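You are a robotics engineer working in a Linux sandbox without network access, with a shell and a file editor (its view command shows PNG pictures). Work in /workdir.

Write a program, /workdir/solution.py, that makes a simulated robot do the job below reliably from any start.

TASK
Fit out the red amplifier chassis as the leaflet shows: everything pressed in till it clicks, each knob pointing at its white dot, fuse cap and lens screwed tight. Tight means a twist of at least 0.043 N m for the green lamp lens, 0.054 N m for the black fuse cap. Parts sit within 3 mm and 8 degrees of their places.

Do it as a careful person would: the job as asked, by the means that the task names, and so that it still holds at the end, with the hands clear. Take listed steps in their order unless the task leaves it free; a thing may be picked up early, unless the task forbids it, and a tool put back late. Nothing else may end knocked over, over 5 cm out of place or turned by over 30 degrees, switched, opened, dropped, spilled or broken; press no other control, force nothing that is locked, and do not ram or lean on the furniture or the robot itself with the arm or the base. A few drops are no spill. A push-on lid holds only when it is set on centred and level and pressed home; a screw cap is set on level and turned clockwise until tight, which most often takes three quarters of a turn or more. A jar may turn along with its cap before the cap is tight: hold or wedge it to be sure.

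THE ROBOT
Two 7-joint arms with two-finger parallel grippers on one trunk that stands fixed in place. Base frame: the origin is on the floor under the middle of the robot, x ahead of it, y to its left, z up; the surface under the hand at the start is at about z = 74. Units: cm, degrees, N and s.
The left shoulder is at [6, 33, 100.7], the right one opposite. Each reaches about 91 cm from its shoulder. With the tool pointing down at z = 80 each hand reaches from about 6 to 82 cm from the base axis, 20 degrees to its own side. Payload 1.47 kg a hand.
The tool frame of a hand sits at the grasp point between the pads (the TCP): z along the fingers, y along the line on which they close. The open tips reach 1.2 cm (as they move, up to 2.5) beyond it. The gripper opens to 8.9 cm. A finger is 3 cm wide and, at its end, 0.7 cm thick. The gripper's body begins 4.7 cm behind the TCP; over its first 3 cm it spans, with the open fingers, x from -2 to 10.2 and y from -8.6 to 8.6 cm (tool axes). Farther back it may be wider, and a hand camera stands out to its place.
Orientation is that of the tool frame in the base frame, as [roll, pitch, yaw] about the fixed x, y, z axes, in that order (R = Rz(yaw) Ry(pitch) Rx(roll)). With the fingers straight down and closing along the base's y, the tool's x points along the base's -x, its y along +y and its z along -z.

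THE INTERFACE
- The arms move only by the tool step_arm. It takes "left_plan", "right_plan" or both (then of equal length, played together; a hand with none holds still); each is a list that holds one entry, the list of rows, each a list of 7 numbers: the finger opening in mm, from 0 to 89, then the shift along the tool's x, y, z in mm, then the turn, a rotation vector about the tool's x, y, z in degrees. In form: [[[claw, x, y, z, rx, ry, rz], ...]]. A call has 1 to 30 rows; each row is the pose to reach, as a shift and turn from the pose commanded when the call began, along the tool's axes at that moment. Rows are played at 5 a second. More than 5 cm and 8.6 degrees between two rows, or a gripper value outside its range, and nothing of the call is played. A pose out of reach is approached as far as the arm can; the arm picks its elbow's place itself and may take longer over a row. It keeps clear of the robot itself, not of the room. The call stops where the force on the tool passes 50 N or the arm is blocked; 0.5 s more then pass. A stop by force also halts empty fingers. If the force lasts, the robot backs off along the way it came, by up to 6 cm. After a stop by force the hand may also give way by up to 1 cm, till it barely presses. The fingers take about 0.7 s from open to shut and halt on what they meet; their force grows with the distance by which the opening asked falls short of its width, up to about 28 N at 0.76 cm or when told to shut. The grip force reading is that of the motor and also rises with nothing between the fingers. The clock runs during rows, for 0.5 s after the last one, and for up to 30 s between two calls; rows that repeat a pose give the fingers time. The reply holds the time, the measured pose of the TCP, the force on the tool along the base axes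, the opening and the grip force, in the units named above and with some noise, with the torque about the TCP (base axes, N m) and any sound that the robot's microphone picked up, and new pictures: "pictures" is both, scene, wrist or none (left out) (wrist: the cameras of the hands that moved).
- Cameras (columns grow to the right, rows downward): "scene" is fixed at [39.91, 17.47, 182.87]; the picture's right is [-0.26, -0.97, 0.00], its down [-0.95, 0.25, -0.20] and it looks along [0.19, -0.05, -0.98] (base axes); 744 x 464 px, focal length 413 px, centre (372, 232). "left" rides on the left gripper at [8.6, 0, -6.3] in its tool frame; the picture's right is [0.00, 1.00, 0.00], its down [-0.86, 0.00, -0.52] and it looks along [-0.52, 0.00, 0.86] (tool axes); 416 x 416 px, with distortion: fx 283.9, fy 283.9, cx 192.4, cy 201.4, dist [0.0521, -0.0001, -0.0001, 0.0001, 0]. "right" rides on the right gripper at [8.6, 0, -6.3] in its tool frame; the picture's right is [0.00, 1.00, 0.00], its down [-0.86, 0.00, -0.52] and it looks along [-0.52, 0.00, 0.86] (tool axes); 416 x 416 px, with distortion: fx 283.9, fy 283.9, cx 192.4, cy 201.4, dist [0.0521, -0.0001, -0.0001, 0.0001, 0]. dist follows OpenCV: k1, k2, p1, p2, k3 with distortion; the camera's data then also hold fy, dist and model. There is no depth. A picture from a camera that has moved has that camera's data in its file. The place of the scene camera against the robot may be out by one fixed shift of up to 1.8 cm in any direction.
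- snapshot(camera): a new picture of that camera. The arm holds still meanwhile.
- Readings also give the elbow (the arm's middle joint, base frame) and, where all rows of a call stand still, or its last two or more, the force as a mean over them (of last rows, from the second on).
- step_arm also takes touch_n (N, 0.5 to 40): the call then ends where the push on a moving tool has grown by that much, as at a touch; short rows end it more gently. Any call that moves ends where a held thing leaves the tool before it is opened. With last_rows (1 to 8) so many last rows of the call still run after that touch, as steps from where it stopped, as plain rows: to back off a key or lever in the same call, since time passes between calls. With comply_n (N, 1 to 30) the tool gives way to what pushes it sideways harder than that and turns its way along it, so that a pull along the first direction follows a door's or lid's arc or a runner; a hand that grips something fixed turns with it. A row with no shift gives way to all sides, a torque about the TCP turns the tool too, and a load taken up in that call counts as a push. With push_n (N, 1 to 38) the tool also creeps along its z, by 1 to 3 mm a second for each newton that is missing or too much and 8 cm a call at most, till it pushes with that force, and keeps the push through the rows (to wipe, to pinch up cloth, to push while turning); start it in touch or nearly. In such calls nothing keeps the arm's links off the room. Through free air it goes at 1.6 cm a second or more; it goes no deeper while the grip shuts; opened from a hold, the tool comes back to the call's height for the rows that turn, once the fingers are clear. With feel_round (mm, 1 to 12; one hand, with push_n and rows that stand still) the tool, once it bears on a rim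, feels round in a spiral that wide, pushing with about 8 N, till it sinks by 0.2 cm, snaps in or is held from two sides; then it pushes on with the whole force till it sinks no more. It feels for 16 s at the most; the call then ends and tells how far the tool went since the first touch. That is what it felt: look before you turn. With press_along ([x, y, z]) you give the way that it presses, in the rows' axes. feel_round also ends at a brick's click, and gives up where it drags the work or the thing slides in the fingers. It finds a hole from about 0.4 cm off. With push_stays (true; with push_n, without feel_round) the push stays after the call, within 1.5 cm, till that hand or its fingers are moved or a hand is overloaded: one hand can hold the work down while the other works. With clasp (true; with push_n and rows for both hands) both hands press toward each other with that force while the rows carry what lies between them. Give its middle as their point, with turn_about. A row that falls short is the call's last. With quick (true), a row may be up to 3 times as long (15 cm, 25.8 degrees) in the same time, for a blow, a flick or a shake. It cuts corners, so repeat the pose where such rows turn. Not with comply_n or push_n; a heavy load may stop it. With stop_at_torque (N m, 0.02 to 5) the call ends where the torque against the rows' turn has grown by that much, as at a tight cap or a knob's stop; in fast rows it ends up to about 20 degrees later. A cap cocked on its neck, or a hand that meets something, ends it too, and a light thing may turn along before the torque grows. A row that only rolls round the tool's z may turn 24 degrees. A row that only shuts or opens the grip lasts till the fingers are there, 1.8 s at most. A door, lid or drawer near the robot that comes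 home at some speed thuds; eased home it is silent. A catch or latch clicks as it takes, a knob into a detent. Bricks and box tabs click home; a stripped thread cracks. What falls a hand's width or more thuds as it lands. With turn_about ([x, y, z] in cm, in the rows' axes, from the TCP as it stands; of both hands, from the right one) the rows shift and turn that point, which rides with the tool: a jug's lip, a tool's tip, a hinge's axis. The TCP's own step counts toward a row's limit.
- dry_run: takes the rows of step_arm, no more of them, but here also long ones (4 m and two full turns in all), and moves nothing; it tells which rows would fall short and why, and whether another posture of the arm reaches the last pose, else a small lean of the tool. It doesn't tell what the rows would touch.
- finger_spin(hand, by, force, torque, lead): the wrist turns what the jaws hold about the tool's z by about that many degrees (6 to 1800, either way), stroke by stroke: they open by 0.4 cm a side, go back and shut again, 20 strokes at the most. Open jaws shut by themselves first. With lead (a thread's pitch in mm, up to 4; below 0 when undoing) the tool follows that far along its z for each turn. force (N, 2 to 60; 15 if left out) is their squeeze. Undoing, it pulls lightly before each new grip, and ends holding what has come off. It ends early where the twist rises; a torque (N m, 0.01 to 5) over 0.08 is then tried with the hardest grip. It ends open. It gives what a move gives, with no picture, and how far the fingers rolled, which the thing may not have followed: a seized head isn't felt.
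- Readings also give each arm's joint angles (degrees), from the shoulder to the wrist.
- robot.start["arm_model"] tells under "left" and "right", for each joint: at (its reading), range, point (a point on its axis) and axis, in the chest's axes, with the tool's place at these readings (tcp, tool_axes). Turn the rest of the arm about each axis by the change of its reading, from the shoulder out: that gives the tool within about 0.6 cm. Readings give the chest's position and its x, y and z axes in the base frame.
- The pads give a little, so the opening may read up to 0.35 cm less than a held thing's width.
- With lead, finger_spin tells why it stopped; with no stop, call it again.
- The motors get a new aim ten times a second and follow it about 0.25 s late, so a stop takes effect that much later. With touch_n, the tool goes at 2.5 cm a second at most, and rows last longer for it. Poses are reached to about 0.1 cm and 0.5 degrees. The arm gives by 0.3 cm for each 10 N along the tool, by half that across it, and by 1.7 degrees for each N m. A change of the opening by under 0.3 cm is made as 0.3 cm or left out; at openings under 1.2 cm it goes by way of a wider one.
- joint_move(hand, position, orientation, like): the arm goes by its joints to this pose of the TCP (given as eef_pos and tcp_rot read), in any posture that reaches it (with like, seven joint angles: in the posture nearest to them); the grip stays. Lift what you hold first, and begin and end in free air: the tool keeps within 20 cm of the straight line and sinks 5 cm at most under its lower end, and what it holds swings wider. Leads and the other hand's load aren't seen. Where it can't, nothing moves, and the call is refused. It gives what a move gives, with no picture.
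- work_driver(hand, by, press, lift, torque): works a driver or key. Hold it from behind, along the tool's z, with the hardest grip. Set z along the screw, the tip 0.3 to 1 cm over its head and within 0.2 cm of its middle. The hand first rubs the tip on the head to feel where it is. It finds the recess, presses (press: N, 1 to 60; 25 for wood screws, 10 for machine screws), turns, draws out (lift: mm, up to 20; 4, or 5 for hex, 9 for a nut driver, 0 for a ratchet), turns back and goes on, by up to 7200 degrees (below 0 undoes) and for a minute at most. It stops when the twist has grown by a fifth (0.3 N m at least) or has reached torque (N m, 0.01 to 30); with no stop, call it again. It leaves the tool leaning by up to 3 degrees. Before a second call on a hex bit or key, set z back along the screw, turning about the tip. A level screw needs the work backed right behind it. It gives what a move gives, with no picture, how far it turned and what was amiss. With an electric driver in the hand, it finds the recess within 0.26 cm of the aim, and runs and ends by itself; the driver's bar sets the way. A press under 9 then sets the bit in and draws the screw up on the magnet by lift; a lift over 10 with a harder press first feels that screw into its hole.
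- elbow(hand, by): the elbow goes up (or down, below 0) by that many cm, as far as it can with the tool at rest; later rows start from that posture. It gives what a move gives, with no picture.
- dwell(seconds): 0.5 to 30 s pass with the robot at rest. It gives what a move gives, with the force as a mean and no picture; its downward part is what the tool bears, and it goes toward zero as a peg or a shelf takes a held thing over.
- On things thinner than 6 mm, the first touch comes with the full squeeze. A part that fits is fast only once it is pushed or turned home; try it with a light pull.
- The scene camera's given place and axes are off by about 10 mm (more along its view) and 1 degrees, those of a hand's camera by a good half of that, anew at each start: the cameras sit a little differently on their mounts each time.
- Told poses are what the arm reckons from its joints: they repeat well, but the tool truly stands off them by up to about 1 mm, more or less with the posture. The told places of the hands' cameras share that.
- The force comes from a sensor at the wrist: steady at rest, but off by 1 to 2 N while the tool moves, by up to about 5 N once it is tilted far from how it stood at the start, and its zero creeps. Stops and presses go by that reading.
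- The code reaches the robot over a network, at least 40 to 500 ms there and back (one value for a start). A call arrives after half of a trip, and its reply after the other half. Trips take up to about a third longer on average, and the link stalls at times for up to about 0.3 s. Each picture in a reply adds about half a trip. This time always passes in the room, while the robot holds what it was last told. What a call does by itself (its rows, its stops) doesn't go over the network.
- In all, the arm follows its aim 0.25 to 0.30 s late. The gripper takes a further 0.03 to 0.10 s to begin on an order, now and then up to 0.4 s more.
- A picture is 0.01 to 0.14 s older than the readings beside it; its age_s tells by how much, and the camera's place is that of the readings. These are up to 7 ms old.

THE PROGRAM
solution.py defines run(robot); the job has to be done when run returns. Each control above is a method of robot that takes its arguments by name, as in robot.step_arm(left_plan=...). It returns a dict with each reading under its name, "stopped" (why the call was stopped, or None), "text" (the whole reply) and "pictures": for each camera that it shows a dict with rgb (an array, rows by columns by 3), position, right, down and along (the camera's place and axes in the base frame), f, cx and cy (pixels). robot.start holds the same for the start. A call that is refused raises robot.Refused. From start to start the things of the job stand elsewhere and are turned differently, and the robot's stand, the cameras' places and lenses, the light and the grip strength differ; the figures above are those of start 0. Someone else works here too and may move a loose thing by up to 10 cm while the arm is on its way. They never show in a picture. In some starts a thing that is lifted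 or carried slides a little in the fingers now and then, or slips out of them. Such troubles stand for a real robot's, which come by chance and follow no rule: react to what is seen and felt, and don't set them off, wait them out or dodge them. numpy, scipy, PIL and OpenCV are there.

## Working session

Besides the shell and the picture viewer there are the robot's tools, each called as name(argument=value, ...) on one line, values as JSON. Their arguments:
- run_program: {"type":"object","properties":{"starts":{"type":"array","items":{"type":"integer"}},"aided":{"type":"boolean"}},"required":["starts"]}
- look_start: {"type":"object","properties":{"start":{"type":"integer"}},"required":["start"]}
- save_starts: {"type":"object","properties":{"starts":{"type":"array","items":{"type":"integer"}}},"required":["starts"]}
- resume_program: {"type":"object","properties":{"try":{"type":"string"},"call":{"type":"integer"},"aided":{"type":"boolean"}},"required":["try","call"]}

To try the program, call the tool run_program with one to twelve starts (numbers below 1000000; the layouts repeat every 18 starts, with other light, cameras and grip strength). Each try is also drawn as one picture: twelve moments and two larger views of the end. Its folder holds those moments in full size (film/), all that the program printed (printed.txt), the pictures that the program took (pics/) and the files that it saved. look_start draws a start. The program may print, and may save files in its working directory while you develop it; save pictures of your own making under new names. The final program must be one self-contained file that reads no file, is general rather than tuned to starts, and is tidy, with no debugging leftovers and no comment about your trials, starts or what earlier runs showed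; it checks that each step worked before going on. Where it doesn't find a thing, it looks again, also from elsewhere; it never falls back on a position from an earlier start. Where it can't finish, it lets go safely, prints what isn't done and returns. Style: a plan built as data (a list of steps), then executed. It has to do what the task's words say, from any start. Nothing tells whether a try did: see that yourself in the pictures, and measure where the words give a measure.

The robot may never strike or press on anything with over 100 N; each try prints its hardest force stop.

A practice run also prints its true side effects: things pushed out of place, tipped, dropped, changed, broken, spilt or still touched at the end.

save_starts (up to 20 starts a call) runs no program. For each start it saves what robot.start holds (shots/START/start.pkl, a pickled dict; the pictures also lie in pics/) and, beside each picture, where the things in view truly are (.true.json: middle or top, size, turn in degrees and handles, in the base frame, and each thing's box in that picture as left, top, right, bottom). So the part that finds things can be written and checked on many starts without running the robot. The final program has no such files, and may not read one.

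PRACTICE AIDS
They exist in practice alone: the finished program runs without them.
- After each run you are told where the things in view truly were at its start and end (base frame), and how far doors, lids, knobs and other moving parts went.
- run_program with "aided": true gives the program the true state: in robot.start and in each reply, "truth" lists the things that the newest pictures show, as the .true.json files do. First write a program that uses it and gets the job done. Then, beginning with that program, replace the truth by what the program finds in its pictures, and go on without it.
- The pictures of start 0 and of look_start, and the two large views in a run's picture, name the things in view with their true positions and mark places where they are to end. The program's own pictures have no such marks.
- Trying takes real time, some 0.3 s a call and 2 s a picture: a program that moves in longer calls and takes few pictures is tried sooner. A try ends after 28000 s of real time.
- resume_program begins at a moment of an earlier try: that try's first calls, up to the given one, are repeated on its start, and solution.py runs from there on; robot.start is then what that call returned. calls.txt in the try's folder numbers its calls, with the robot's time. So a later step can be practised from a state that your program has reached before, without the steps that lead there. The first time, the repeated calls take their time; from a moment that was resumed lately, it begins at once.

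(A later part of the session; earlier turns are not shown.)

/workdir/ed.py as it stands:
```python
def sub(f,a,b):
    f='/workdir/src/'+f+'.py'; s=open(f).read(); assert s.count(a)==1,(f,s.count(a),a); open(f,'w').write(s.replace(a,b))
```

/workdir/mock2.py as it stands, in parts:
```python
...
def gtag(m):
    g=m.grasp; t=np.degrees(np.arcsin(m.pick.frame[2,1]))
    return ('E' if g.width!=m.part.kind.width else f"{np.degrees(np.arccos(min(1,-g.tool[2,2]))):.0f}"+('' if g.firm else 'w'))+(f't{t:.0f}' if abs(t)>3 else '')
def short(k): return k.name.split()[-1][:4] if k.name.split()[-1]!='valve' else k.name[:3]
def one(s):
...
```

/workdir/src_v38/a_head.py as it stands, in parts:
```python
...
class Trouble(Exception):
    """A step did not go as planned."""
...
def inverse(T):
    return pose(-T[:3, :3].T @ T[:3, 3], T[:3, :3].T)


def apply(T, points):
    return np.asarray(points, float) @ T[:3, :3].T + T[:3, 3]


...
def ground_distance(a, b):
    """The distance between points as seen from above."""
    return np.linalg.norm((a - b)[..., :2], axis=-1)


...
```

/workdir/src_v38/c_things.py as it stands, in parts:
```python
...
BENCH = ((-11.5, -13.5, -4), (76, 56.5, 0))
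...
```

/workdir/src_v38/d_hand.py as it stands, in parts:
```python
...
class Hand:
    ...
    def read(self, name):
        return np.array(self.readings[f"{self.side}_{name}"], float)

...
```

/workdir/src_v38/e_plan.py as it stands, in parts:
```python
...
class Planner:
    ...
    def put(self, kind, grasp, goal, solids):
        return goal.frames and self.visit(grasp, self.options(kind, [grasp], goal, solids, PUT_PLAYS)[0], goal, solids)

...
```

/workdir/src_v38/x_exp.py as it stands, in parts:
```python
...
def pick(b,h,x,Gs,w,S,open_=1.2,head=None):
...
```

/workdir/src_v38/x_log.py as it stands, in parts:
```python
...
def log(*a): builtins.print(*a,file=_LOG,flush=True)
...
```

```bash
cd /workdir && cat src/h_eyes.py; sed -n 1,95p src/c_things.py
```

```text
# ---------------------------------------------------------------- looking

SURFACE = 74.0
# Until the bench has been seen, everything low ahead of the robot and everything off to its sides counts as solid.
WALLS = Solids([box((-90, 49, 0), (150, 90, 200))])
UNSEEN = WALLS + Solids([box((37, -90, 0), (150, 90, SURFACE + 14)), box((37, -90, 0), (150, -14, 150)),
                         box((-20, -48, 60), (17, 48, SURFACE))])
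# Place along the dials, distance, lean, bearing and roll of the views that calibrate the camera.
CALIBRATION = ((-7, 25, 0, 0, 0), (0, 24, 0, 0, 60), (-13, 22, 15, 0, 120), (-3, 22, 35, 0, 60), (-15, 22, 40, 0, 0),
               (-9, 22, 35, 0, -60), (-2, 22, 15, 0, -120), (-14, 24, 0, 0, -60), (1, 22, 30, 0, 0))
# Places on the bench top that a survey looks at, and those that it adds where a part is still missing.
SURVEY = ((22, -8), (12, -8), (4, -8), (-6, -8), (-6, 4), (4, 8), (-6, 16), (4, 22), (-6, 28), (4, 36), (-6, 39),
          (-6, 50), (4, 50), (14, 50), (24, 50))
WIDER_SURVEY = ((32, 50), (32, 35), (32, 20), (32, 5), (32, -8), (18, -3), (10, 2), (9, 14), (9, 28), (10, 42), (0, 46),
                (-9, 34), (-9, 10), (0, -4))
DECK_SURVEY = ((-17, 4), (-6, 4), (6, 4), (17, 4), (17, -5), (6, -5), (-6, -5), (-17, -5))


class Eyes:
    """Finds things with the camera of the working hand."""

    def __init__(self, hand):
        self.hand, self.mount, self.world = hand, np.eye(4), None

    def picture(self):
        self.hand.call("dwell", seconds=0.8)
        self.hand.call("snapshot", camera=self.hand.side)
        keep(self)  #L
        return self.hand.readings["pictures"][self.hand.side]

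    def scan(self, on_chassis=False):
        picture, hand = self.picture(), self.hand
        return Scan(picture, self.mount, self.world, hand.pose, np.r_[hand_spheres(hand.gap), hand.load], on_chassis)

    def aim(self, point, groups, distance, lean=0.0, bearing=0.0, roll=0.0):
        """Takes the camera to the free viewpoint nearest to the one asked; bearing 0 looks away from the shoulder."""
        outward = heading(point - self.hand.arm.shoulder)
        wish = pointing(outward + bearing, lean)[:, 2]
        ways = [(bearing, lean), (0, 0)] + [(b, a) for a in (12, 24, 36, 48) for b in range(0, 360, 45)]
        ranked = []
        for b, a in ways:
            axes = pointing(outward + b, a)
            cost = np.degrees(np.arccos(min(1, axes[:, 2] @ wish)))
            ranked += [(cost + abs(r) / 4, pose(point - distance * axes[:, 2], axes @ turn(Z, 90 + b + roll + r)))
                       for r in range(-180, 180, 30)]
        ranked.sort(key=lambda viewpoint: viewpoint[0])
        return self.hand.go([camera @ inverse(CAMERA_IN_TOOL) for _, camera in ranked], *groups)

    def unsurveyed(self):
        """The known solids, and the whole bench top taken as full of parts."""
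        return [self.world.solids(), Solids([box((BENCH[0][0], -14, 0), (40, 57, 11), self.world.bench)])]

    def overview(self, groups):
        """Views of the whole bench, one after the other."""
        for x, y in ((66, 16), (72, 28), (72, 2), (56, 16)):
            if self.aim(np.array([x, y, SURFACE]), groups, 55, 20, 15):
                yield View(self.picture(), self.mount)

    def find_bench(self):
        for view in self.overview([UNSEEN]):
            chassis, red = find_chassis(view, SURFACE)
            bench, wood = find_rack(view, SURFACE)
            log('overview', round(red, 2), round(wood, 2))  #L
            if red > 0.55 and wood > 0.42:
                self.world = World(bench, chassis)
                if self.calibrate():
                    if self.aim(apply(bench, (0, 21, 0)), [UNSEEN], 50, 10):
                        view = View(self.picture(), self.mount)
                    view.camera = view.told @ self.mount
                    self.world.bench = find_rack(view, self.world.chassis[2, 3])[0]
                    return self.world
        raise Trouble("the chassis or the rack is not to be found")

    def calibrate(self):
        """Learns how the camera sits, and where the chassis is, from the dots of the dials."""
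        world = self.world
        views = [View(self.picture(), self.mount) for x, *view in CALIBRATION
                 if self.aim(apply(world.chassis, (x, CONTROL_ROW, DECK)), self.unsurveyed() + [WALLS], *view)]
        for reach in (2.6, 0.5):
            fit = fit_dots(views, world.chassis, self.mount, reach, calibrate=True)
            if fit is None:
                return False
            world.chassis, self.mount = fit
            for view in views:
                view.camera = view.told @ self.mount
        log('mount', self.mount[:3, 3], rotvec(self.mount[:3, :3]), 'chassis', world.chassis[:3, 3], heading(world.chassis[:3, 0]).round(2), choff(world))  #L
        return True

    def locate_chassis(self, moved=False):
        """Checks where the chassis stands, and looks for it afresh where it is not there."""
        world = self.world
        for search_first in (False, True):
            if search_first:
                view = next(self.overview(self.unsurveyed() + [UNSEEN]), None)
                found = view and find_chassis(view, world.chassis[2, 3])
                if not found or found[1] < 0.4:
                    break
                world.move_chassis(found[0])
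                moved = True
            views, fit = [], None
            for x, lean, roll in ((-7, 10, 0), (-2, 25, 50), (-12, 25, -50), (-7, 0, 120)):
                if self.aim(apply(world.chassis, (x, CONTROL_ROW, DECK)), self.unsurveyed(), 26, lean, 0, roll):
                    views.append(View(self.picture(), self.mount))
                    fit = fit_dots(views, world.chassis, self.mount, 1.5)
                    log('  chassis', fit and ((fit[0] - world.chassis)[:2, 3], round(apart(fit[0], world.chassis)[1], 2)), choff(world))  #L
                    if fit and not moved and np.less(apart(fit[0], world.chassis), (0.15, 0.4)).all():
                        return
            if fit:
                world.move_chassis(fit[0])
                return
        raise Trouble("the chassis is not to be found")

    def survey(self):
        """Finds all the loose parts anew."""
        world, scans = self.world, []
        for places, lean in ((SURVEY, 0), (WIDER_SURVEY, 15)):
            scans += [self.scan() for x, y in places
                      if self.aim(apply(world.bench, (x, y, 0)), self.unsurveyed(), 27, lean)]
            if not world.parts:
                world.bench = fit_edges(RACK_EDGES, world.bench, scans, 0.6)
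                log('bench', world.bench[:3, 3], heading(world.bench[:3, 0]).round(2))  #L
            world.parts = list(world.placed.values())
            world.parts += find_parts(world, scans, apply(world.bench, BENCH_TOP))
            if len(world.parts) == len(PLAN):
                break
        world.parts += find_parts(world, scans, apply(world.bench, BENCH_TOP), tumbled=True)
        if len(world.parts) < len(PLAN):
            scans = [self.scan(on_chassis=True) for x, y in DECK_SURVEY
                     if self.aim(apply(world.chassis, (x, y, DECK)), self.unsurveyed(), 26)]
            for tumbled in (False, True):
                world.parts += find_parts(world, scans, apply(world.chassis, DECK_TOP), tumbled)
        for part in world.loose():
            if part.kind is CAP or (part.kind is CAN and not part.stands):
                self.tell_ends(part)

    def tell_ends(self, part):
        """Looks at the ends of a can or cap and turns its frame round where the foot is not the open one."""
        vote = 0.0
        ends = [(apply(part.frame, (0, 0, z)), way) for z, way in ((0, -1), (part.kind.length, 1))][int(part.stands):]
        for centre, way in sorted(ends, key=lambda end: np.linalg.norm(end[0] - self.hand.arm.shoulder)):
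            outward = way * part.frame[:3, 2]
            bearing = 0 if part.stands else heading(-outward) - heading(centre - self.hand.arm.shoulder)
            if self.aim(centre, self.unsurveyed(), 24, 36, bearing):
                scan = self.scan(self.world.on_deck(part))
                if unit(scan.camera[:3, 3] - centre) @ outward > 0.25:
                    vote += way * closed_end(part.kind, scan, centre, outward)
            if abs(vote) > 0.3:
                break
        log('   ends', part.kind.name, round(vote, 2), f'#{len(PICS) - 1}')  #L
        if vote < 0:
            part.frame = part.frame @ pose(part.kind.length * Z, turn(X, 180))

    def confirm(self, part, scans, least=0.65):
        """Refines the frame of a loose part; Trouble where the scans do not show it there."""
        frame, score = track(part.kind, part.frame, scans)
        belief = score / USUAL[part.kind][int(part.stands)]
        log('  confirm', round(belief, 2), (Part(part.kind, frame).middle - part.middle)[:2], round(apart(frame, part.frame)[1], 1), off(Part(part.kind, frame)))  #L
        if belief < least:
            raise Trouble(f"the {part.kind.name} is not where it was")
        part.frame = frame

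    def examine(self, part):
        """Looks closely at a loose part from above, from two sides."""
        lean = 25 if part.stands and part.kind.length > 3 else 10
        scans = [self.scan(self.world.on_deck(part)) for roll in (-30, 30)
                 if self.aim(part.middle, [self.world.solids()], 22, lean, 2 * roll, roll)]
        self.confirm(part, scans)
        return scans

    def still_there(self, part, scans):
        """A last look at a part from just over it, and from the sides again where that leaves a doubt."""
        seen, scan = part.frame, self.scan(self.world.on_deck(part))
        if scan.read(scan.open, seen[None], part.kind.spheres).mean() < 0.7 or scan.camera[2, 2] > -0.55:
            return True
        frame, score = polish(part.kind, seen, [scan])
        log('  last look', round(score / USUAL[part.kind][int(part.stands)], 2), np.round(apart(frame, seen), 2))  #L
        if score < 0.5 * USUAL[part.kind][int(part.stands)] or apart(frame, seen)[0] > 0.5:
            return False
        self.confirm(part, scans + [scan])
        return True

    def inspect(self, step):
        """Looks at a seat, from up to four sides; True where the step's part sits there as it should."""
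        seat = self.world.seat(step)
        for bearing in (0, 70, -70, 180):
            if self.aim(apply(seat, (0, 0, step.kind.length / 2)), self.unsurveyed(), 23, 25, bearing):
                frame, score = polish(step.kind, seat, [self.scan(on_chassis=True)])
                log('  inspect', f'#{len(PICS) - 1}', round(score, 2), np.round(apart(frame, seat), 2))  #L
                if score > SEATED[step.kind] and apart(frame, seat)[1] < 6:
                    return True
        return False


# ---------------------------------------------------------------- the things of the job

@dataclass(frozen=True, eq=False)
class Kind:
    """A kind of part. Its frame lies at the middle of its foot, with z up its axis."""
    name: str
    count: int
    outline: tuple          # (height, radius) from the foot to the top
    width: float            # where the pads take it
    lows: tuple             # heights for the pads' lowest corner when it stands
    middles: tuple = ()     # heights for the middle of the pads when it lies
    rests: tuple = ()       # how it may lie: height of the foot's middle, slope of the axis, roll about that
    holes: tuple = ()       # its holes in the rack, along the bench's y
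    pins: float = 0.0       # how far its foot goes into such a hole

    @property
    def length(self):
        return self.outline[-1][0]

    @property
    def girth(self):
        """The width that open fingers have to pass."""
        return max(self.width, 2 * max(r for z, r in self.outline if z > min(self.lows)))

    @property
    def spheres(self):
        """Spheres (x, y, z, radius) that fill it."""
        heights, radii = np.array(self.outline).T
        z = np.linspace(0.4, self.length - 0.4, int(self.length) + 1)
        r = np.minimum(np.interp(z, heights, radii), np.minimum(z, self.length - z))
        body = np.c_[0 * z, 0 * z, z, r]
        return np.r_[body, [(0, 1.4, 1.5, 0.45), (0, -0.7, 1.4, 0.6)]] if self is KNOB else body


CAPACITOR = Kind("filter capacitor", 1, ((0, 0.95), (1.1, 0.95), (1.1, 1.55), (1.8, 1.55), (1.8, 1.75), (7.3, 1.75)),
                 3.5, (3.4, 4.4), (4.2, 5.2), ((1.75, 0, 0),), (5.25,), 1.1)
RECTIFIER = Kind("rectifier valve", 1, ((0, 0.95), (1.1, 0.95), (1.1, 1.65), (3.3, 1.65), (3.3, 1.5), (6.3, 1.95),
                                        (9.2, 1.45), (10.0, 1.0), (10.4, 0)),
                 3.9, (4.6,), (6.3,), ((1.57, 2.8, 0),), (11.8,), 1.1)
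OUTPUT = Kind("output valve", 2, ((0, 0.95), (1.1, 0.95), (1.1, 1.6), (3.2, 1.6), (3.2, 1.47), (7.6, 1.47),
                                  (8.3, 1.0), (8.6, 0)),
              2.95, (3.8, 4.8), (5.2, 6.0), ((1.64, -1.6, 0),), (18.4, 25.0), 1.1)
PREAMP = Kind("preamp valve", 3, ((0, 0.6), (0.75, 0.6), (0.75, 1.03), (4.7, 1.03), (5.7, 0)),
              2.0, (1.9, 2.8), (3.0, 3.7), ((1.0, 0, 0),), (31.1, 36.3, 41.5), 0.75)
CAN = Kind("shielding can", 3, ((0, 1.35), (6.2, 1.35)), 2.7, (2.4, 3.6), (3.4, 4.4), ((1.35, 0, 0),))
FUSE = Kind("fuse", 1, ((0, 0.32), (3.2, 0.32)), 0.63, (2.0,), (2.4,), ((0.32, 0, 0),), (0.0,), 1.6)
LENS = Kind("lamp lens", 1, ((0, 1.02), (0.7, 1.02), (0.7, 0.8), (1.2, 0.8), (1.7, 0.4)),
            2.0, (0.17,), (), ((1.02, 0, 0),))
CAP = Kind("fuse cap", 1, ((0, 1.03), (2.0, 1.03), (2.4, 0.9)), 2.0, (0.7, 1.25), (), ((1.03, 0, 0),))
KNOB = Kind("knob", 5, ((0, 0.95), (0.9, 0.7), (2.0, 0.6)), 1.2, (1.2,), (),
            ((1.22, -20, 0), (1.22, -20, 180), (0.86, 17, 90), (0.82, 25, 65), (0.82, 25, 115)))
KINDS = (CAPACITOR, RECTIFIER, OUTPUT, PREAMP, CAN, FUSE, LENS, CAP, KNOB)
UPRIGHT = (0, 90, 0)
HEADLONG = {KNOB: [(KNOB.length, -90, 0)], LENS: [(1.45, -45, 0)]}      # further rests, which only a fall leads to


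def resting(kind, rest, place=(0, 0, 0), yaw=0.0):
    """The frame of a part in this rest on a level top, with its middle over place and its top toward yaw."""
    height, slope, roll = rest
    R = turn(Z, yaw) @ turn(Y, 90 - slope) @ turn(Z, roll)
    return pose(place - R[:, 2] * (1, 1, 0) * kind.length / 2 + height * Z, R)


@dataclass(eq=False)
class Part:
    kind: Kind
    frame: np.ndarray
    fitted: bool = False    # in its seat, whether fast or not
    turned: float = 0.0     # how far it has been screwed on

    @property
    def stands(self):
        return self.frame[2, 2] > 0.8

    @property
    def middle(self):
        return apply(self.frame, (0, 0, self.kind.length / 2))

    @property
    def rest(self):
        """The way of lying that is nearest to its pose."""
        return max(self.kind.rests, key=lambda rest: resting(self.kind, rest)[2, :3] @ self.frame[2, :3])

    def room(self, solids):
        """Its least gap to these solids."""
        return solids.gaps(self.frame[None], self.kind.spheres)[0]

    def solids(self):
        if self.kind is KNOB:
            blade = box((-0.75, -1.42, 0.8), (0.75, 1.9, 2.1), self.frame)
            return Solids([blade], [cylinder(self.frame, 0.95, 0, 0.8)])
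        outline = self.kind.outline
        return Solids((), [cylinder(self.frame, max(r, s), a, b)
```

```bash
cd /workdir && grep -H "ends shielding" runs/03[689]*/log.txt | sed 's/runs.//; s/.log.txt: *ends shielding can//' | awk '{a[$1]=a[$1]" "$2"("$3")"} END{for(k in a) print k,a[k]}' | sort; grep -n "def closed_end" -A22 src/g_parts.py; grep -H "tilt 180" runs/03[3-9]*/log.txt
```

```text
036_start100  0.6(#26) 0.71(#28) 0.63(#30)
036_start101  0.29(#27) 0.31(#29) 0.9(#30)
036_start102  0.0(#27) 0.23(#29) -0.61(#31) 0.22(#116) 0.63(#117) 0.27(#148) 0.7(#149) 0.43(#179) 0.59(#181) 0.09(#212) 0.56(#213)
036_start103  0.45(#26) 0.25(#29) 0.0(#31) 0.0(#124) 0.0(#152) 0.0(#180) 0.0(#208)
036_start94  0.4(#27) 0.18(#29) -0.31(#30)
036_start99  -0.72(#26) 0.99(#27)
038_start105  0.77(#26) 0.77(#28) 0.76(#106) 0.94(#108)
038_start108  0.7(#26) 0.61(#29) 0.67(#31)
038_start109  -0.69(#26) 0.67(#27) 0.92(#29)
038_start120  0.0(#27) 0.08(#30) 0.74(#31)
038_start121  0.51(#26) 0.2(#28) 0.0(#31)
039_start107  -0.36(#27) 1.02(#30) 0.31(#31) 0.0(#110) -0.85(#112) 0.25(#114)
039_start110  0.72(#27) -0.73(#28) 0.59(#77) 1.02(#78) 0.66(#106) 0.72(#163) 0.83(#205)
039_start115  -0.6(#26) 0.89(#28) 0.82(#29)
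039_start117  -0.9(#26) -0.81(#27) -0.99(#99) -0.91(#100) 0.07(#150) -0.6(#185)
039_start124  0.76(#27) -0.66(#28) 0.57(#31)
039_start138  0.0(#27) -0.63(#29) 0.1(#31) 0.56(#115) 0.17(#117)
323:def closed_end(kind, scan, centre, outward):
324-    """Above zero where the end of a can or cap at this place is its top, below zero where it is the open one."""
325-    shifts = lattice((-0.1, 0, 0.1), (-0.15, 0, 0.15), np.linspace(-0.6, 0.6, 13))
326-    frames = along(centre, outward) @ [pose(shift) for shift in shifts]
327-    light = scan.light if kind is CAN else np.minimum(scan.light, -1.0)
328-
329-    def hollow(inner, outer):
330-        inside, around = (scan.read(light, frames, ring(radius, 16)) for radius in (inner, outer))
331-        return np.quantile(around - inside, 0.45, 1).max()
332-
333-    return hollow(0.4, 0.7) - hollow(1.0, 1.3) + 0.05 if kind is CAN else 0.75 - hollow(0.35, 0.85)
runs/039_start107/log.txt:  held #82 err [0.03 0.05 0.01] tilt 180
runs/039_start117/log.txt:  held #159 err [ 0.04 -0.01  0.15] tilt 180
```

```bash
cd /workdir && cat mock2.py; cat mock4.py; nproc; free -m
```

```text
from common import *
for f in ('d_hand','e_plan'): exec(compile(open(f'/workdir/src/{f}.py').read(),f'/workdir/src/{f}.py','exec'))
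from multiprocessing import Pool
WORLDS=pickle.load(open('worlds.pkl','rb'))
class R: pass
def setup(s):
    r=R(); r.start=pickle.load(open(f'shots/{s}/start.pkl','rb')); rd=dict(r.start)
    h,o=Hand(r,'left',rd),Hand(r,'right',rd); h.other,o.other=o,h
    T=pose((22,-30,108),pointing(20)); q,ok=o.arm.solve(o.arm.seeds(T),T,60); rd['right_joint angles']=q[ok][np.argmin(np.abs(q[ok]-o.joints).sum(1))]; o.rest=o.joints
    B,C,P=WORLDS[s]; W=World(B.copy(),C.copy()); W.parts=[Part(KINDS[k],f.copy(),ft) for k,f,ft in P]
    return h,W,Planner(h,W),rd
def gtag(m):
    g=m.grasp; t=np.degrees(np.arcsin(m.pick.frame[2,1]))
    return ('E' if g.width!=m.part.kind.width else f"{np.degrees(np.arccos(min(1,-g.tool[2,2]))):.0f}"+('' if g.firm else 'w'))+(f't{t:.0f}' if abs(t)>3 else '')
def short(k): return k.name.split()[-1][:4] if k.name.split()[-1]!='valve' else k.name[:3]
def one(s):
    h,W,PL,rd=setup(s); out=[f'L{s}:']; t0=time.time()
    for _ in range(5):
        lim=PL.reach_limits(); pulls=[] if lim is None else PL.pulls(lim)
        if not pulls: out.append('' if lim is None else 'STILLFAR'); break
        W.reserved=Solids([box(*CHASSIS,f) for _,fs in pulls for f in fs])
        for _ in range(8):
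            try: m=PL.clearing_move()
            except Trouble: out.append('!NOCLEAR'); break
            if not m: break
            m.part.frame=m.put.frame; out.append(f'[{short(m.part.kind)}{gtag(m)}>{m.put.goal.place[:2]}]')
        hd,fs=pulls[0]; g=PL.handle_grip(hd)
        out.append(f'PULL{len(pulls)}({hd[0][0]}/{hd[1]},{g and round(np.degrees(np.arccos(min(1,-g.tool[2,2]))))},{(fs[-1]-W.chassis)[:2,3].round(1)},{heading(fs[-1][:3,0]):.0f})'); W.move_chassis(fs[-1])
    W.reserved=Solids(); pickle.dump((W.bench,W.chassis),open(f'/tmp/ch{s}.pkl','wb'))
    for step in PLAN:
        o=short(step.kind)
        for n in range(5):
            try: m=PL.next_move(step)
            except Trouble as e:
                p=W.loose(step.kind)[0]; o+=f'!FAIL{apply(inverse(W.bench),p.middle)[:2].round(0)}{"s" if p.stands else "l"}'; p.frame=W.seat(step); p.fitted=True; break
            W.left.setdefault(m.part,[]).append(m.part.frame); m.part.frame=m.put.frame; rd['left_joint angles']=m.put.q
            if m.put.goal.place=='seat': m.part.fitted=True; o+=f'{gtag(m)}'+(f'/{m.put.goal.sweep}' if step.torque else ''); break
            o+=f'[{"" if m.part.kind is step.kind else short(m.part.kind)}{gtag(m)}>{m.put.goal.place[:2]}{"s" if m.part.stands else "l"}]'
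        else:
            p=W.loose(step.kind)[0]; o+=f'!LOOP{apply(inverse(W.bench),p.middle)[:2].round(0)}'; p.frame=W.seat(step); p.fitted=True
        out.append(o)
    return ' '.join(out)+f' ({time.time()-t0:.0f}s)'
if __name__=='__main__':
    for o in Pool(2).imap(one,[int(a) for a in sys.argv[1:]] or sorted(WORLDS)): print(o,flush=True)
from mock2 import *
import sys
def cases(s):
    h,W,PL,rd=setup(s); out=[]
    try: W.move_chassis(pickle.load(open(f'/tmp/ch{s}.pkl','rb'))[1])
    except Exception: pass
    for step in PLAN:
        for n in range(5):
            try: m=PL.next_move(step)
            except Trouble:
                p=W.loose(step.kind)[0]; p.frame=W.seat(step); p.fitted=True; break
            if m.put.goal.place!='slide' and m.hand is h:
                k=m.part.kind; S=W.solids([m.part])
                out.append((k.name,m.pick.q,m.put.q,m.grasp.width,np.c_[apply(inverse(m.grasp.tool),k.spheres[:,:3]),k.spheres[:,3]],S.boxes,S.cylinders,W.bench[2,3]))
            W.left.setdefault(m.part,[]).append(m.part.frame); m.part.frame=m.put.frame; rd['left_joint angles']=m.put.q
            if m.put.goal.place=='seat': m.part.fitted=True; break
    return s,out
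def test(a):
    s,cs=a; h,W,PL,rd=setup(s); res=[]
    def shift(by,step=2.0,**o):
        rd['left_joint angles']=h.arm.follow(h.joints,[shifted(h.arm.forward(h.joints)[0],by*t) for t in np.linspace(0,1,8)])[0][0,-1]
    h.shift=shift
    for name,a,b,gap,load,bx,cy,z0 in cs:
        rd['left_joint angles']=a; rd['left_finger_gap']=gap; h.load=load; G=[Solids(bx,cy)]; t=time.time()
        h.climb(G); a1=h.joints; way=h.route(b,G)
        if way is None: res.append((name,99,99,99,99,99,time.time()-t)); continue
        way=[a1]+way; q=np.concatenate([np.linspace(u,v,int(np.abs(u-v).max()/1.5)+2) for u,v in zip(way,way[1:])])
        p=carried(h.arm.forward(q),load).mean(1); loc=apply(inverse(W.bench),p)
        offb=((loc[:,0]<-11)|(loc[:,1]<-13)).mean()
        res.append((name,p[:,2].max()-z0,p[:,2].mean()-z0,len(q)*1.5,len(way)-1,offb,time.time()-t))
    return res
if __name__=='__main__':
    import os
    if not os.path.exists('/tmp/cases.pkl'):
        pickle.dump(Pool(2).map(cases,[0,1,3,4,5,8,9,11,12,14]),open('/tmp/cases.pkl','wb'))
    R_=sum(Pool(2).map(test,pickle.load(open('/tmp/cases.pkl','rb'))),[])
    A=np.array([r[1:] for r in R_]); N=np.array([r[0] for r in R_]); print('n',len(A),'fail',(A[:,0]==99).sum())
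    ok=A[:,0]!=99; A=A[ok]; N=N[ok]
    print('maxh meanh length legs off time')
    for q in (50,75,90,97,100): print(q,np.percentile(A,q,axis=0).round(2))
    print('mean',A.mean(0).round(2),'time-weighted height',(A[:,1]*A[:,2]).sum()/A[:,2].sum(),'off',(A[:,4]*A[:,2]).sum()/A[:,2].sum())
    for n in sorted(set(N)): print(n,A[N==n].mean(0).round(2))
2
               total        used        free      shared  buff/cache   available
Mem:            3984         373        3472          13         387        3611
Swap:              0           0           0
```

```bash
cd /workdir && python3 - <<'E'
import re
s=open('mock2.py').read()
s=s.replace("""o+=f'[{"" if m.part.kind is step.kind else short(m.part.kind)}{gtag(m)}>{m.put.goal.place[:2]}{"s" if m.part.stands else "l"}]'""","""o+=f'[{"" if m.part.kind is step.kind else short(m.part.kind)}{gtag(m)}>{m.put.goal.place[:2]}{"s" if m.part.stands else "l"}{bx(W,m)}]'""")
s=s.replace("""out.append(f'[{short(m.part.kind)}{gtag(m)}>{m.put.goal.place[:2]}]')""","""out.append(f'[{short(m.part.kind)}{gtag(m)}>{m.put.goal.place[:2]}{bx(W,m)}]')""")
s=s.replace("def one(s):","def bx(W,m): return '' if m.put.goal.place=='rack' else '@%.0f,%.0f'%tuple(apply(inverse(W.bench),m.part.middle)[:2])\ndef one(s):")
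s=s.replace("""o+=f'{gtag(m)}'+(""","""o+=f'{gtag(m)}'+('!' if min(m.pick.q[5],m.put.q[5])<-70 else '')+(""")
open('mock2.py','w').write(s)
E
time OMP_NUM_THREADS=1 python3 mock2.py | sed 's/knob[0-9]* //g'
```

```text
L0:  capa40 rec45 out12 out58 pre[90w>bel@-8,-2]45 pre[45wt-25>bel@-8,-2]45 pre[Et8>bel@-8,-2]45 can52 can[90t-8>bel@-4,49]45 can[90>bel@8,49]45 fuse0 lens18/60 cap40/60 (29s)
L1:  capa[120>bel@2,-5]58t8 rec45 out0 out0 pre38t-8 pre[90w>bel@9,-4]38t-8 pre[Et-8>bel@9,-4]45t-8 can30 can45t-8 can[90w>bel@-8,48]45t8 fuse8 lens18/30 cap22/40 (24s)
L2: [out72wt-8>be@-6,-4] [pre90w>be@-8,8] [pre45>ra] PULL3(-2.3/0,14,[-4.4  5.8],86) PULL2(13.7/90,0,[-3.1  3. ],92) PULL1(-2.3/0,0,[-0.5  2.3],87) PULL1(-2.3/0,0,[-0.9 -2.4],91)  capa[can90>bes@-6,43][pre38>ras][out45>ras][120>bel@-8,-2]58t8 rec0 out0 out0 pre12 pre8 pre45 can12 can8 can[120t-8>bes@-8,36]8 fuse18 lens18/20 cap22/20 (87s)
L3:  capa50 rec8 out8 out[90>bel@0,-8]45 pre64 pre45 pre[E>bel@8,43]45 can45 can45 can[64wt-16>bel@3,50]45 fuse0 lens15/60 cap8/60 (19s)
L4:  capa72t-8 rec[72wt25>bel@-2,-6]45 out18 out12 pre45 pre[64wt16>bel@-3,-8]45 pre[can90>bes@-8,49][can0>bes@10,49][135wt-25>bel@-7,44]45 can8 can45 can45 fuse12 lens15/60 cap15/60 (34s)
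L5:  capa18 rec[90t8>bel@-8,8]45 out8 out64 pre64 pre52t8 pre[105>bel@0,49]45 can0 can[120>bel@-8,48]52 can[120t-8>bel@-8,48]52 fuse0 lens50/60 cap8/60 (24s)
L6:  capa[90w>bel@-8,34]45 rec30 out22 out15 pre8 pre64 pre[90>bel@-8,34]45 can52 can45t8 can[105t-8>bes@-8,36]12 fuse15 lens15/60 cap18/60 (17s)
L7: [cap0>be@10,49] [capa45>ra] PULL1(-2.3/90,0,[-5.6  1.2],80)  capa0 rec8 out58t8 out72 pre38 pre[E>bel@-8,-4]30 pre[E>bel@-8,-4]45 can30 can[90w>bel@-8,49]30t-16 can[105t-16>bes@-8,-2]8 fuse18 lens18/30 cap22/40 (29s)
L8:  capa45t-16 rec30 out18 out12 pre64 pre[90>bel@6,-6]45 pre[90wt16>bel@-8,49]45 can8 can72 can52 fuse12 lens15/60 cap15/60 (20s)
L9:  capa26 rec[105>bel@-8,7]52 out40 out26 pre64t8 pre[90wt16>bel@6,49]45 pre[90>bel@8,49]45 can12 can45t-8 can[Et-25>bel@-4,49]45 fuse30 lens26/60 cap40/60 (19s)
L10:  capa52t25 rec40 out26 out[105t8>bel@-3,-6]58t8 pre45 pre64t8 pre[105>bel@-8,35]45 can45 can64t-8 can[105>bes@-8,47]18 fuse15 lens15/60 cap18/60 (16s)
L11:  capa40 rec18 out12 out8 pre8 pre8 pre38 can45 can45t-16 can[90w>bel@9,49]45 fuse8 lens15/60 cap8/60 (15s)
L12:  capa64 rec72 out15 out12 pre15 pre45t-8 pre[90>bel@9,49]45 can52 can64t-8 can[90wt-8>bel@9,49]45 fuse8 lens15/60 cap8/60 (16s)
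L13:  capa45 rec45 out8 out[105>bel@-7,47]45 pre52 pre52 pre[E>bel@-2,-8]45 can52t-8 can72 can[Et-25>bel@0,50]45 fuse0 lens15/60 cap8/60 (21s)
L14:  capa[90t-16>bel@-8,7]45 rec12 out8 out0 pre64 pre64 pre[105t-16>bel@-8,7]45 can72t-33 can[90>bel@-8,7]45 can[90w>bel@-2,51]45 fuse0 lens15/60 cap8/60 (25s)
L15:  capa[72t16>bel@9,-5]45 rec12 out8 out8 pre72 pre[45wt-25>bel@-8,8]45 pre[45wt16>bel@-8,50]45 can8 can[105>bel@-8,8]45 can[90w>bel@3,50]45 fuse0 lens15/60 cap40/60 (28s)
L16: [rec52>ra] [can72>be@9,49] [out58t16>ra] PULL1(-2.3/90,7,[-6.7  0.6],87)  capa64t-8 rec8 out0 out8 pre12 pre30 pre[E>bel@-8,-5]45 can12 can[90>bes@-8,-5]8 can52t16 fuse18 lens18/30 cap22/40 (22s)
L17:  capa22 rec45 out15 out12 pre8 pre45 pre[105t8>bel@-8,-0]45 can45 can[105t-8>bel@2,49]45 can[105t-16>bes@-8,1]8 fuse8 lens15/60 cap8/60 (18s)
L102: [preE>sl@6,45] [pre90>be@-6,8] PULL3(-2.3/0,14,[-4.4  5.8],86) PULL2(13.7/90,0,[-3.1  3. ],92) PULL1(-2.3/90,0,[-1.9  0.2],90)  capa[can90>bes@-6,43][pre38>ras][120>bel@-6,19]72t-8 rec8 out0 out45 pre8 pre8 pre45 can12 can8 can[120t-8>bes@-8,35]8 fuse18 lens15/20 cap22/20 (73s)
real	4m57.793s
user	8m33.067s
sys	0m1.246s
```

```bash
cd /workdir && python3 - <<'E'
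from ed import sub
sub('b_robot',"(-125, -120, 24, -78)","(-125, -120, 24, -70)")
sub('e_plan',"""        places = places[ground_distance(places, (away_from or part).middle) > (12 if away_from else 2)]
""","""        places = places[ground_distance(places, (away_from or part).middle) > (12 if away_from else 2)]
        brink = np.maximum(0, 11 - (apply(inverse(world.bench), places) - BENCH[0])[:, 0])
        handy = np.abs(ground_distance(places, shoulder) - 56) / 20 + 0.35 * brink
""")
sub('e_plan',"price = np.where(room > 0.8, 4 - room + np.abs(ground_distance(places, shoulder) - 56) / 20, np.inf)","price = np.where(room > 0.8, 4 - room + handy, np.inf)")
sub('d_hand',"""        leeway = span / 2 + ((5, 8, 3) if len(self.load) else 100)      # a load is carried low and over the bench
""","""        leeway = span / 2 + ((3.5, 8, 3) if len(self.load) else 100)    # a load is carried low and over the bench
        middle += 2 * X
""")
sub('d_hand',"""                raise Trouble("the arm was stopped on its way")""","""                log('    halted', start, goal.round(0), self.joints)  #L
                raise Trouble("the arm was stopped on its way")""")
E
time OMP_NUM_THREADS=1 python3 mock2.py | sed 's/knob[0-9]* //g'
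```

```text
L0:  capa40 rec45 out12 out58 pre[90w>bel@8,34]45 pre[45wt-25>bel@4,-8]45 pre[Et8>bel@8,40]45 can52 can[90t-8>bel@8,34]45 can[90>bel@8,49]45 fuse0 lens18/60 cap40/60 (29s)
L1:  capa[120>bel@2,-5]58t8 rec45 out0 out0 pre38t-8 pre[90w>bel@9,-4]38t-8 pre[Et-8>bel@9,-4]45t-8 can30 can45t-8 can[90w>bel@9,-4]45 fuse8 lens18/30 cap22/40 (24s)
L2: [out72wt-8>be@-6,-4] [pre90w>be@-8,8] [pre45>ra] PULL3(-2.3/0,14,[-4.4  5.8],86) PULL2(13.7/90,0,[-3.1  3. ],92) PULL1(-2.3/0,0,[-0.5  2.3],87) PULL1(-2.3/0,0,[-0.9 -2.4],91)  capa[can72t-8>bes@-4,18][120>bel@-8,42]45 rec0 out0 out45 pre12 pre45 pre38t8 can12 can8 can[120t-8>bes@-8,36]8 fuse18 lens18/20 cap22/20 (61s)
L3:  capa50 rec8 out8 out[90>bel@0,-8]45 pre64 pre45 pre[E>bel@8,43]45 can45 can45 can[64wt-16>bel@3,50]45 fuse0 lens15/60 cap8/60 (21s)
L4:  capa72t-8 rec[90>bel@-6,-6]72t-8 out18 out12 pre45 pre[64wt16>bel@0,-8]45 pre[can90>bes@-4,49][can0>bes@10,49][135wt-25>bel@-7,44]45 can8 can45 can45 fuse12 lens15/60 cap15/60 (35s)
L5:  capa18 rec[90t8>bel@2,-6]45 out8 out64 pre64 pre52t8 pre[105>bel@0,49]45 can0 can[120>bel@-2,48]45 can[120t-8>bel@2,48]45 fuse0 lens50/60 cap8/60 (24s)
L6:  capa[90t8>bel@15,48]64t8 rec30 out22 out15 pre8 pre64 pre[90>bel@-8,34]45 can52 can45t8 can[90>bel@6,49]45 fuse15 lens15/60 cap18/60 (19s)
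L7: [cap0>be@10,49] [capa45>ra] PULL1(-2.3/90,0,[-5.6  1.2],80)  capa0 rec8 out58t8 out72 pre38 pre[E>bel@-6,-5]30 pre[E>bel@0,-8]45 can30 can[90w>bel@0,-6]30 can[72wt-25>bel@0,50]45 fuse18 lens18/30 cap22/40 (32s)
L8:  capa45t-16 rec30 out18 out12 pre64 pre[90>bel@6,-6]45 pre[90wt16>bel@0,-8]45 can8 can72 can52 fuse12 lens15/60 cap15/60 (20s)
L9:  capa26 rec[105>bel@-8,7]52 out40 out26 pre64t8 pre[90wt16>bel@6,49]45 pre[90>bel@8,49]45 can12 can45t-8 can[Et-25>bel@8,49]45 fuse30 lens26/60 cap40/60 (21s)
L10:  capa52t25 rec40 out26 out[105t8>bel@10,49][90>bel@-0,-6]45 pre45 pre64t8 pre[90w>bel@10,49]45 can45 can64t-8 can[105t-8>bes@-6,50]18 fuse15 lens15/60 cap18/60 (19s)
L11:  capa40 rec18 out12 out8 pre8 pre8 pre38 can45 can45t-16 can[90w>bel@9,49]45 fuse8 lens15/60 cap8/60 (15s)
L12:  capa64 rec72 out15 out12 pre15 pre45t-8 pre[90>bel@9,49]45 can52 can64t-8 can[90wt-8>bel@9,49]45 fuse8 lens15/60 cap8/60 (18s)
L13:  capa45 rec45 out8 out[105>bel@2,-6]45 pre52 pre52 pre[E>bel@2,50]45 can52t-8 can72 can[Et-25>bel@0,50]45 fuse0 lens15/60 cap8/60 (23s)
L14:  capa[90t-16>bel@9,-4]38 rec12 out8 out0 pre64 pre64 pre[105t-16>bel@-8,7]45 can72t-33 can[90>bel@9,-4]45t-8 can[90w>bel@-2,51]45 fuse0 lens15/60 cap8/60 (27s)
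L15:  capa[72t16>bel@9,-5]45 rec12 out8 out8 pre72 pre[45wt-25>bel@9,-5]45 pre[45wt16>bel@9,-5]45 can8 can[105>bel@2,49]45 can[90w>bel@3,50]45 fuse0 lens15/60 cap40/60 (29s)
L16: [rec52>ra] [can72>be@9,49] [out58t16>ra] PULL1(-2.3/90,7,[-6.7  0.6],87)  capa64t-8 rec8 out0 out8 pre12 pre30 pre[E>bel@-4,-6]45 can12 can[64t16>bes@6,49]8 can52t16 fuse18 lens18/30 cap22/40 (26s)
L17:  capa22 rec45 out15 out12 pre8 pre45 pre[90wt16>bel@20,48]52t8 can45 can[105t-8>bel@2,49]45 can[90>bel@7,49]45 fuse8 lens15/60 cap8/60 (19s)
L102: [preE>sl@6,45] [pre90>be@-2,47] [pre45>ra] PULL3(-2.3/0,14,[-4.4  5.8],86) PULL2(13.7/90,0,[-3.1  3. ],92) PULL1(-2.3/90,0,[-1.9  0.2],90)  capa[can72t-8>bes@-6,8][120>bel@-8,43]45 rec8 out0 out45 pre8 pre8 pre38 can12 can8 can[120t-8>bes@-8,35]8 fuse18 lens15/20 cap22/20 (50s)
real	4m36.462s
user	8m13.840s
sys	0m1.117s
```

```bash
cd /workdir && rm -f /tmp/cases.pkl && time OMP_NUM_THREADS=1 python3 mock4.py
```

```text
n 214 fail 0
maxh meanh length legs off time
50 [ 13.9   10.99 111.     2.     0.     0.22]
75 [ 16.19  13.52 172.5    3.     0.     0.77]
90 [ 19.12  15.54 224.55   4.     0.     1.5 ]
97 [ 21.77  16.98 267.91   4.     0.02   3.18]
100 [ 34.45  21.5  303.     5.     0.45   4.65]
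mean [ 14.04  11.5  122.85   2.12   0.01   0.61] time-weighted height 12.084714927503065 off 0.009414046899070007
filter capacitor [ 14.18  12.56 135.88   2.67   0.     0.51]
fuse [14.51 11.22 63.15  1.5   0.02  0.63]
fuse cap [13.54 10.58 52.2   1.3   0.    0.21]
knob [11.73 10.03 88.86  1.36  0.01  0.32]
lamp lens [12.06  9.76 69.    1.9   0.    0.56]
output valve [15.11 13.48 94.36  1.67  0.    0.41]
preamp valve [ 13.18  10.48 161.23   2.82   0.     0.85]
rectifier valve [ 14.36  11.89 149.88   2.38   0.     0.38]
shielding can [ 17.43  13.58 167.16   2.65   0.01   0.99]
real	3m2.588s
user	5m4.628s
sys	0m1.974s
```

```bash
cd /workdir && sh mk.sh final && wc -l solution.py && awk 'length>120' solution.py; python3 -m pyflakes solution.py 2>&1 | head; grep -n "log(\|note(\|truth\|print\|open(\|#L" solution.py; cat src/f_view.py | grep -v '#L$'
```

```text
2257 solution.py
python3.13: No module named pyflakes
820:        self.logs = np.log(np.asarray(picture["rgb"], np.float32) + 12)
1166:    colour = np.exp((weights * np.log(0.05 + 0.95 * np.clip(paint / (shown + 1e-3), 0, 1))).sum(0) / weights.sum(0))
2254:        print(f"Stopped: {mishap}. Not done: {', '.join(step.name for step in PLAN if step not in job.done)}.")


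# ---------------------------------------------------------------- pictures

def blur(image, sigma):
    return cv2.GaussianBlur(image, (0, 0), sigma)


def ramp(value, zero, one):
    return np.clip((value - zero) / (one - zero), 0, 1)


def sample(image, pixels):
    """The image's values at any array of pixel positions; zero outside."""
    count = pixels.size // 2
    grid = np.resize(pixels.astype(np.float32), (count // 1024 + 1, 1024, 2))
    values = cv2.remap(image, grid, None, cv2.INTER_LINEAR) / np.float32(255 if image.dtype == np.uint8 else 1)
    return values.reshape(-1, *image.shape[2:])[:count].reshape(pixels.shape[:-1] + image.shape[2:])


def packed(image):
    """An image of values from 0 to 1, in bytes."""
    return (image * np.float32(255)).astype(np.uint8)


def ring(radius, count, z=0.0):
    angles = np.arange(count) * 2 * np.pi / count
    return np.c_[radius * np.cos(angles), radius * np.sin(angles), np.full(count, z)]


def lattice(*axes):
    return np.stack(np.meshgrid(*axes, indexing="ij"), -1).reshape(-1, len(axes)).astype(float)


def nudged(frame, changes, pivot=(0, 0, 0)):
    """The frame after each of these level moves (x, y, turn about the upright through its point pivot)."""
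    changes = np.atleast_2d(changes)
    centre = apply(frame, pivot)
    moves = np.tile(np.eye(4), (len(changes), 1, 1))
    moves[:, :3, :3] = Rotation.from_rotvec(np.outer(changes[:, 2], Z), degrees=True).as_matrix()
    moves[:, :3, 3] = centre - moves[:, :3, :3] @ centre + changes * (1, 1, 0)
    return moves @ frame


def settle(score, frame, shift, spin, rounds, pivot=(0, 0, 0)):
    """Climbs to the best frame nearby, on a grid that is halved in each round."""
    steps = np.arange(-2, 3)
    grid = lattice(steps * shift, steps * shift, steps * spin if spin else [0])
    for n in range(rounds):
        frames = nudged(frame, grid / 2 ** n, pivot)
        scores = score(frames)
        frame = frames[np.argmax(scores)]
    return frame, scores.max()


class View:
    """A picture of a hand's camera; mount is how that camera really sits against its told place."""

    def __init__(self, picture, mount):
        self.told = pose(picture["position"], np.c_[picture["right"], picture["down"], picture["along"]])
        self.camera = self.told @ mount
        self.focal, self.bulge = picture["f"], picture["dist"][0]
        self.centre = np.array([picture["cx"], picture["cy"]])
        self.logs = np.log(np.asarray(picture["rgb"], np.float32) + 12)
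        tint = self.logs - self.logs[..., 1:2]
        grey = (np.abs(tint).max(2) < 0.2) & (self.logs[..., 1] > 4.3)
        self.logs -= np.median(tint[grey], 0) if grey.sum() > 2000 else 0
        red, green, blue = np.moveaxis(blur(self.logs, 0.8), 2, 0)
        self.red = ramp(red - green, 0.45, 0.75) * ramp(green - blue, 0.55, 0.35)
        self.wood = ramp(red - blue, 0.15, 0.3) * ramp(red - green, 0.6, 0.45) * ramp(green - blue, 0.05, 0.15)
        soft = blur(self.logs[..., 1], 1.2)
        xx, xy, yy = (cv2.Sobel(soft, -1, a, 2 - a, scale=0.25) for a in (2, 1, 0))
        self.specks = np.tanh(np.maximum(-(xx + yy) / 2 - np.hypot((xx - yy) / 2, xy), 0) / 0.04)

    def project(self, points, camera=None):
        camera = (self.camera if camera is None else camera).astype(points.dtype)
        local = (points - camera[:3, 3]) @ camera[:3, :3]
        flat = local[..., :2] / np.maximum(local[..., 2:], 1e-3)
        spread = np.minimum(flat[..., :1] ** 2 + flat[..., 1:] ** 2, 4)
        return np.clip(flat * (1 + self.bulge * spread) * self.focal + self.centre.astype(points.dtype), -3000, 3000)

    def read(self, image, frames, points):
        """The image's values at these points of each frame."""
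        return sample(image, self.project(carried(frames, points)))

    def trace(self, pixels, height):
        """The points at this height that the pixels show."""
        flat = seen = (np.asarray(pixels, float) - self.centre) / self.focal
        for _ in range(3):
            flat = seen / (1 + self.bulge * (flat ** 2).sum(-1, keepdims=True))
        rays = np.c_[flat, np.ones(len(flat))] @ self.camera[:3, :3].T
        return self.camera[:3, 3] + rays * (height - self.camera[2, 3]) / np.minimum(rays[:, 2:], -0.01)


# ---------------------------------------------------------------- finding the chassis and the rack

def chassis_pattern():
    """Points of the chassis with their weights: plus where it is red, minus where it is not."""
    deck = lattice(np.linspace(-21.3, 21.3, 29), np.linspace(-9.3, 9.3, 13), [DECK])
    deck = deck[World(np.eye(4), np.eye(4)).bare_chassis().clearance(deck[:, None] + Z, np.zeros(1)) > 0.99]
    around = np.r_[lattice((-22.7, 22.7), np.linspace(-9, 9, 13), [DECK]),
                   lattice(np.linspace(-21, 21, 29), (-10.7, 10.7), [DECK])]
    posts = [ring(1.2, 6, 7.1) + (*at, 0) for at in OCTALS] + [ring(0.7, 6, 6.7) + (x, VALVE_ROW, 0) for x in PREAMPS]
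    posts += [lattice(np.linspace(10, 17.4, 6), (6.5, 8), [11]), lattice(np.linspace(-5, 0.4, 6), (6.5, 8), [9.8])]
    groups = [(deck, 1.0), (around, -0.3), (np.concatenate(posts), -0.7)]
    return np.concatenate([np.c_[points, np.full(len(points), weight / len(points))] for points, weight in groups])


def rack_pattern():
    """Points of the rack with their weights: plus where it is wood, minus where it is not."""
    (left, start, _), (right, end, _) = RACK
    top = lattice((left + 0.4, right - 0.4), np.linspace(start + 0.4, end - 0.4, 30), [RACK_TOP])
    ends = lattice(np.linspace(-1.4, 1.4, 6), (start + 0.4, end - 0.4), [RACK_TOP])
    around = lattice((left - 0.7, right + 0.7), np.linspace(start, end, 20), [RACK_TOP])
    beyond = lattice(np.linspace(-1.4, 1.4, 6), (start - 0.7, end + 0.7), [RACK_TOP])
    holes = np.concatenate([ring(0.3, 4, RACK_TOP) + (0, y, 0) for kind in KINDS for y in kind.holes])
    groups = [(top, 0.85), (ends, 0.15), (around, -0.35), (beyond, -0.15), (holes, -0.5)]
    return np.concatenate([np.c_[points, np.full(len(points), weight / len(points))] for points, weight in groups])


def find_pattern(view, image, pattern, height, yaws):
    """The frame on the bench where the pattern fits the image's largest patches best, and how well."""
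    count, _, stats, centres = cv2.connectedComponentsWithStats((blur(image, 2) > 0.3).astype(np.uint8))
    middle = np.r_[pattern[:, :2].mean(0), 0]
    best, soft = (None, 0.0), blur(image, 2.5)
    for n in 1 + np.argsort(-stats[1:count, cv2.CC_STAT_AREA])[:2]:
        at = view.trace([centres[n]], height + pattern[0, 2])[0]
        steps = np.arange(-12, 12.1, 1.5)
        frames = nudged(pose((*(at - middle)[:2], height)), lattice(steps, steps, yaws), middle)
        scores = view.read(soft, frames, pattern) @ pattern[:, 3]
        for k in np.argsort(-scores)[:6]:
            found = settle(lambda f: view.read(image, f, pattern) @ pattern[:, 3], frames[k], 0.6, 1.5, 4, middle)
            best = max(best, found, key=lambda b: b[1])
    return best


def find_chassis(view, height):
    return find_pattern(view, view.red, chassis_pattern(), height, np.arange(0, 360, 6))


def find_rack(view, height):
    return find_pattern(view, view.wood, rack_pattern(), height, np.arange(-20, 21, 4))


DIAL = np.r_[[1.95 * level(90 + a) for a in np.linspace(-135, 135, 11) if a], [2.36 * Y]]
DOTS = np.concatenate([DIAL + (x, CONTROL_ROW, DECK) for x in SHAFTS])


def spot_dots(view, chassis, reach):
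    """The dots of the dials that the view shows, and their pixels, with the chassis up to reach from this frame."""
    steps, soft = np.arange(-reach, reach + 0.01, 0.15), blur(view.specks, 1.3)
    frames = nudged(chassis, lattice(steps, steps, np.linspace(-1, 1, 5) * reach), DOTS.mean(0))
    deeper = np.linspace(-1.2, 1.2, 9) * reach if reach > 2 else (-0.35 * reach, 0, 0.35 * reach)
    frames = np.concatenate([pose(depth * view.camera[:3, 2]) @ frames for depth in deeper])
    best = frames[np.argmax(view.read(soft, frames, DOTS).sum(1))]
    neighbours = best @ [pose(pitch * X) for pitch in np.array([0, -1, 1]) * (SHAFTS[1] - SHAFTS[0])]
    here, *aside = view.read(soft, neighbours, DOTS).sum(1)
    if max(aside) > 1.1 * here:
        return DOTS[:0], DOTS[:0, :2]
    expected = []
    for dial in np.split(DOTS, len(SHAFTS)):
        frame = settle(lambda f: view.read(view.specks, f, dial).sum(1), best, 0.1, 0, 3)[0]
        expected.append(view.project(apply(frame, dial)))
    expected = pixels = np.concatenate(expected)
    window = lattice(np.arange(-2, 2.1, 0.5), np.arange(-2, 2.1, 0.5))
    for _ in range(3):
        weights = sample(view.specks, pixels[:, None] + window) ** 2 + 1e-9
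        pixels = pixels + weights @ window / weights.sum(1, keepdims=True)
    seen = (sample(view.specks, pixels) > 0.25) & (np.linalg.norm(pixels - expected, axis=1) < 1.5)
    seen &= np.repeat(seen.reshape(len(SHAFTS), -1).sum(1) >= 6, len(DIAL))
    return DOTS[seen], pixels[seen]


def fit_dots(views, chassis, mount, reach, calibrate=False):
    """The chassis's frame, and on request the camera's mount, that explain the dots best; None if too few show."""
    sights = [(view, *spot_dots(view, chassis, reach)) for view in views]
    sights = [sight for sight in sights if len(sight[1]) >= 16]
    if len(sights) < (5 if calibrate else 1):
        return None
    free = 1.0 if calibrate else 1e-4
    spread = np.r_[50, 50, 50, 0.1 * free, np.full(6, free), np.full(3 * len(sights), 0.03)]

    def unpack(v):
        return shifted(nudged(chassis, v[:3])[0], v[3] * Z), mount @ pose(v[4:7], turn(v[7:10], 1))

    def misses(v):
        frame, seat = unpack(v)
        out = [(view.project(apply(frame, dots), shifted(view.told @ seat, slack)) - pixels).ravel()
               for (view, dots, pixels), slack in zip(sights, v[10:].reshape(-1, 3))]
        return np.concatenate(out)

    def costs(v):
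        miss = misses(v * spread)
        return np.r_[np.sign(miss) * np.sqrt(np.log1p(miss ** 2)), v]

    v = least_squares(costs, np.zeros(len(spread))).x * spread
    return unpack(v) if np.median(np.abs(misses(v))) < 0.3 + reach / 2 else None
```

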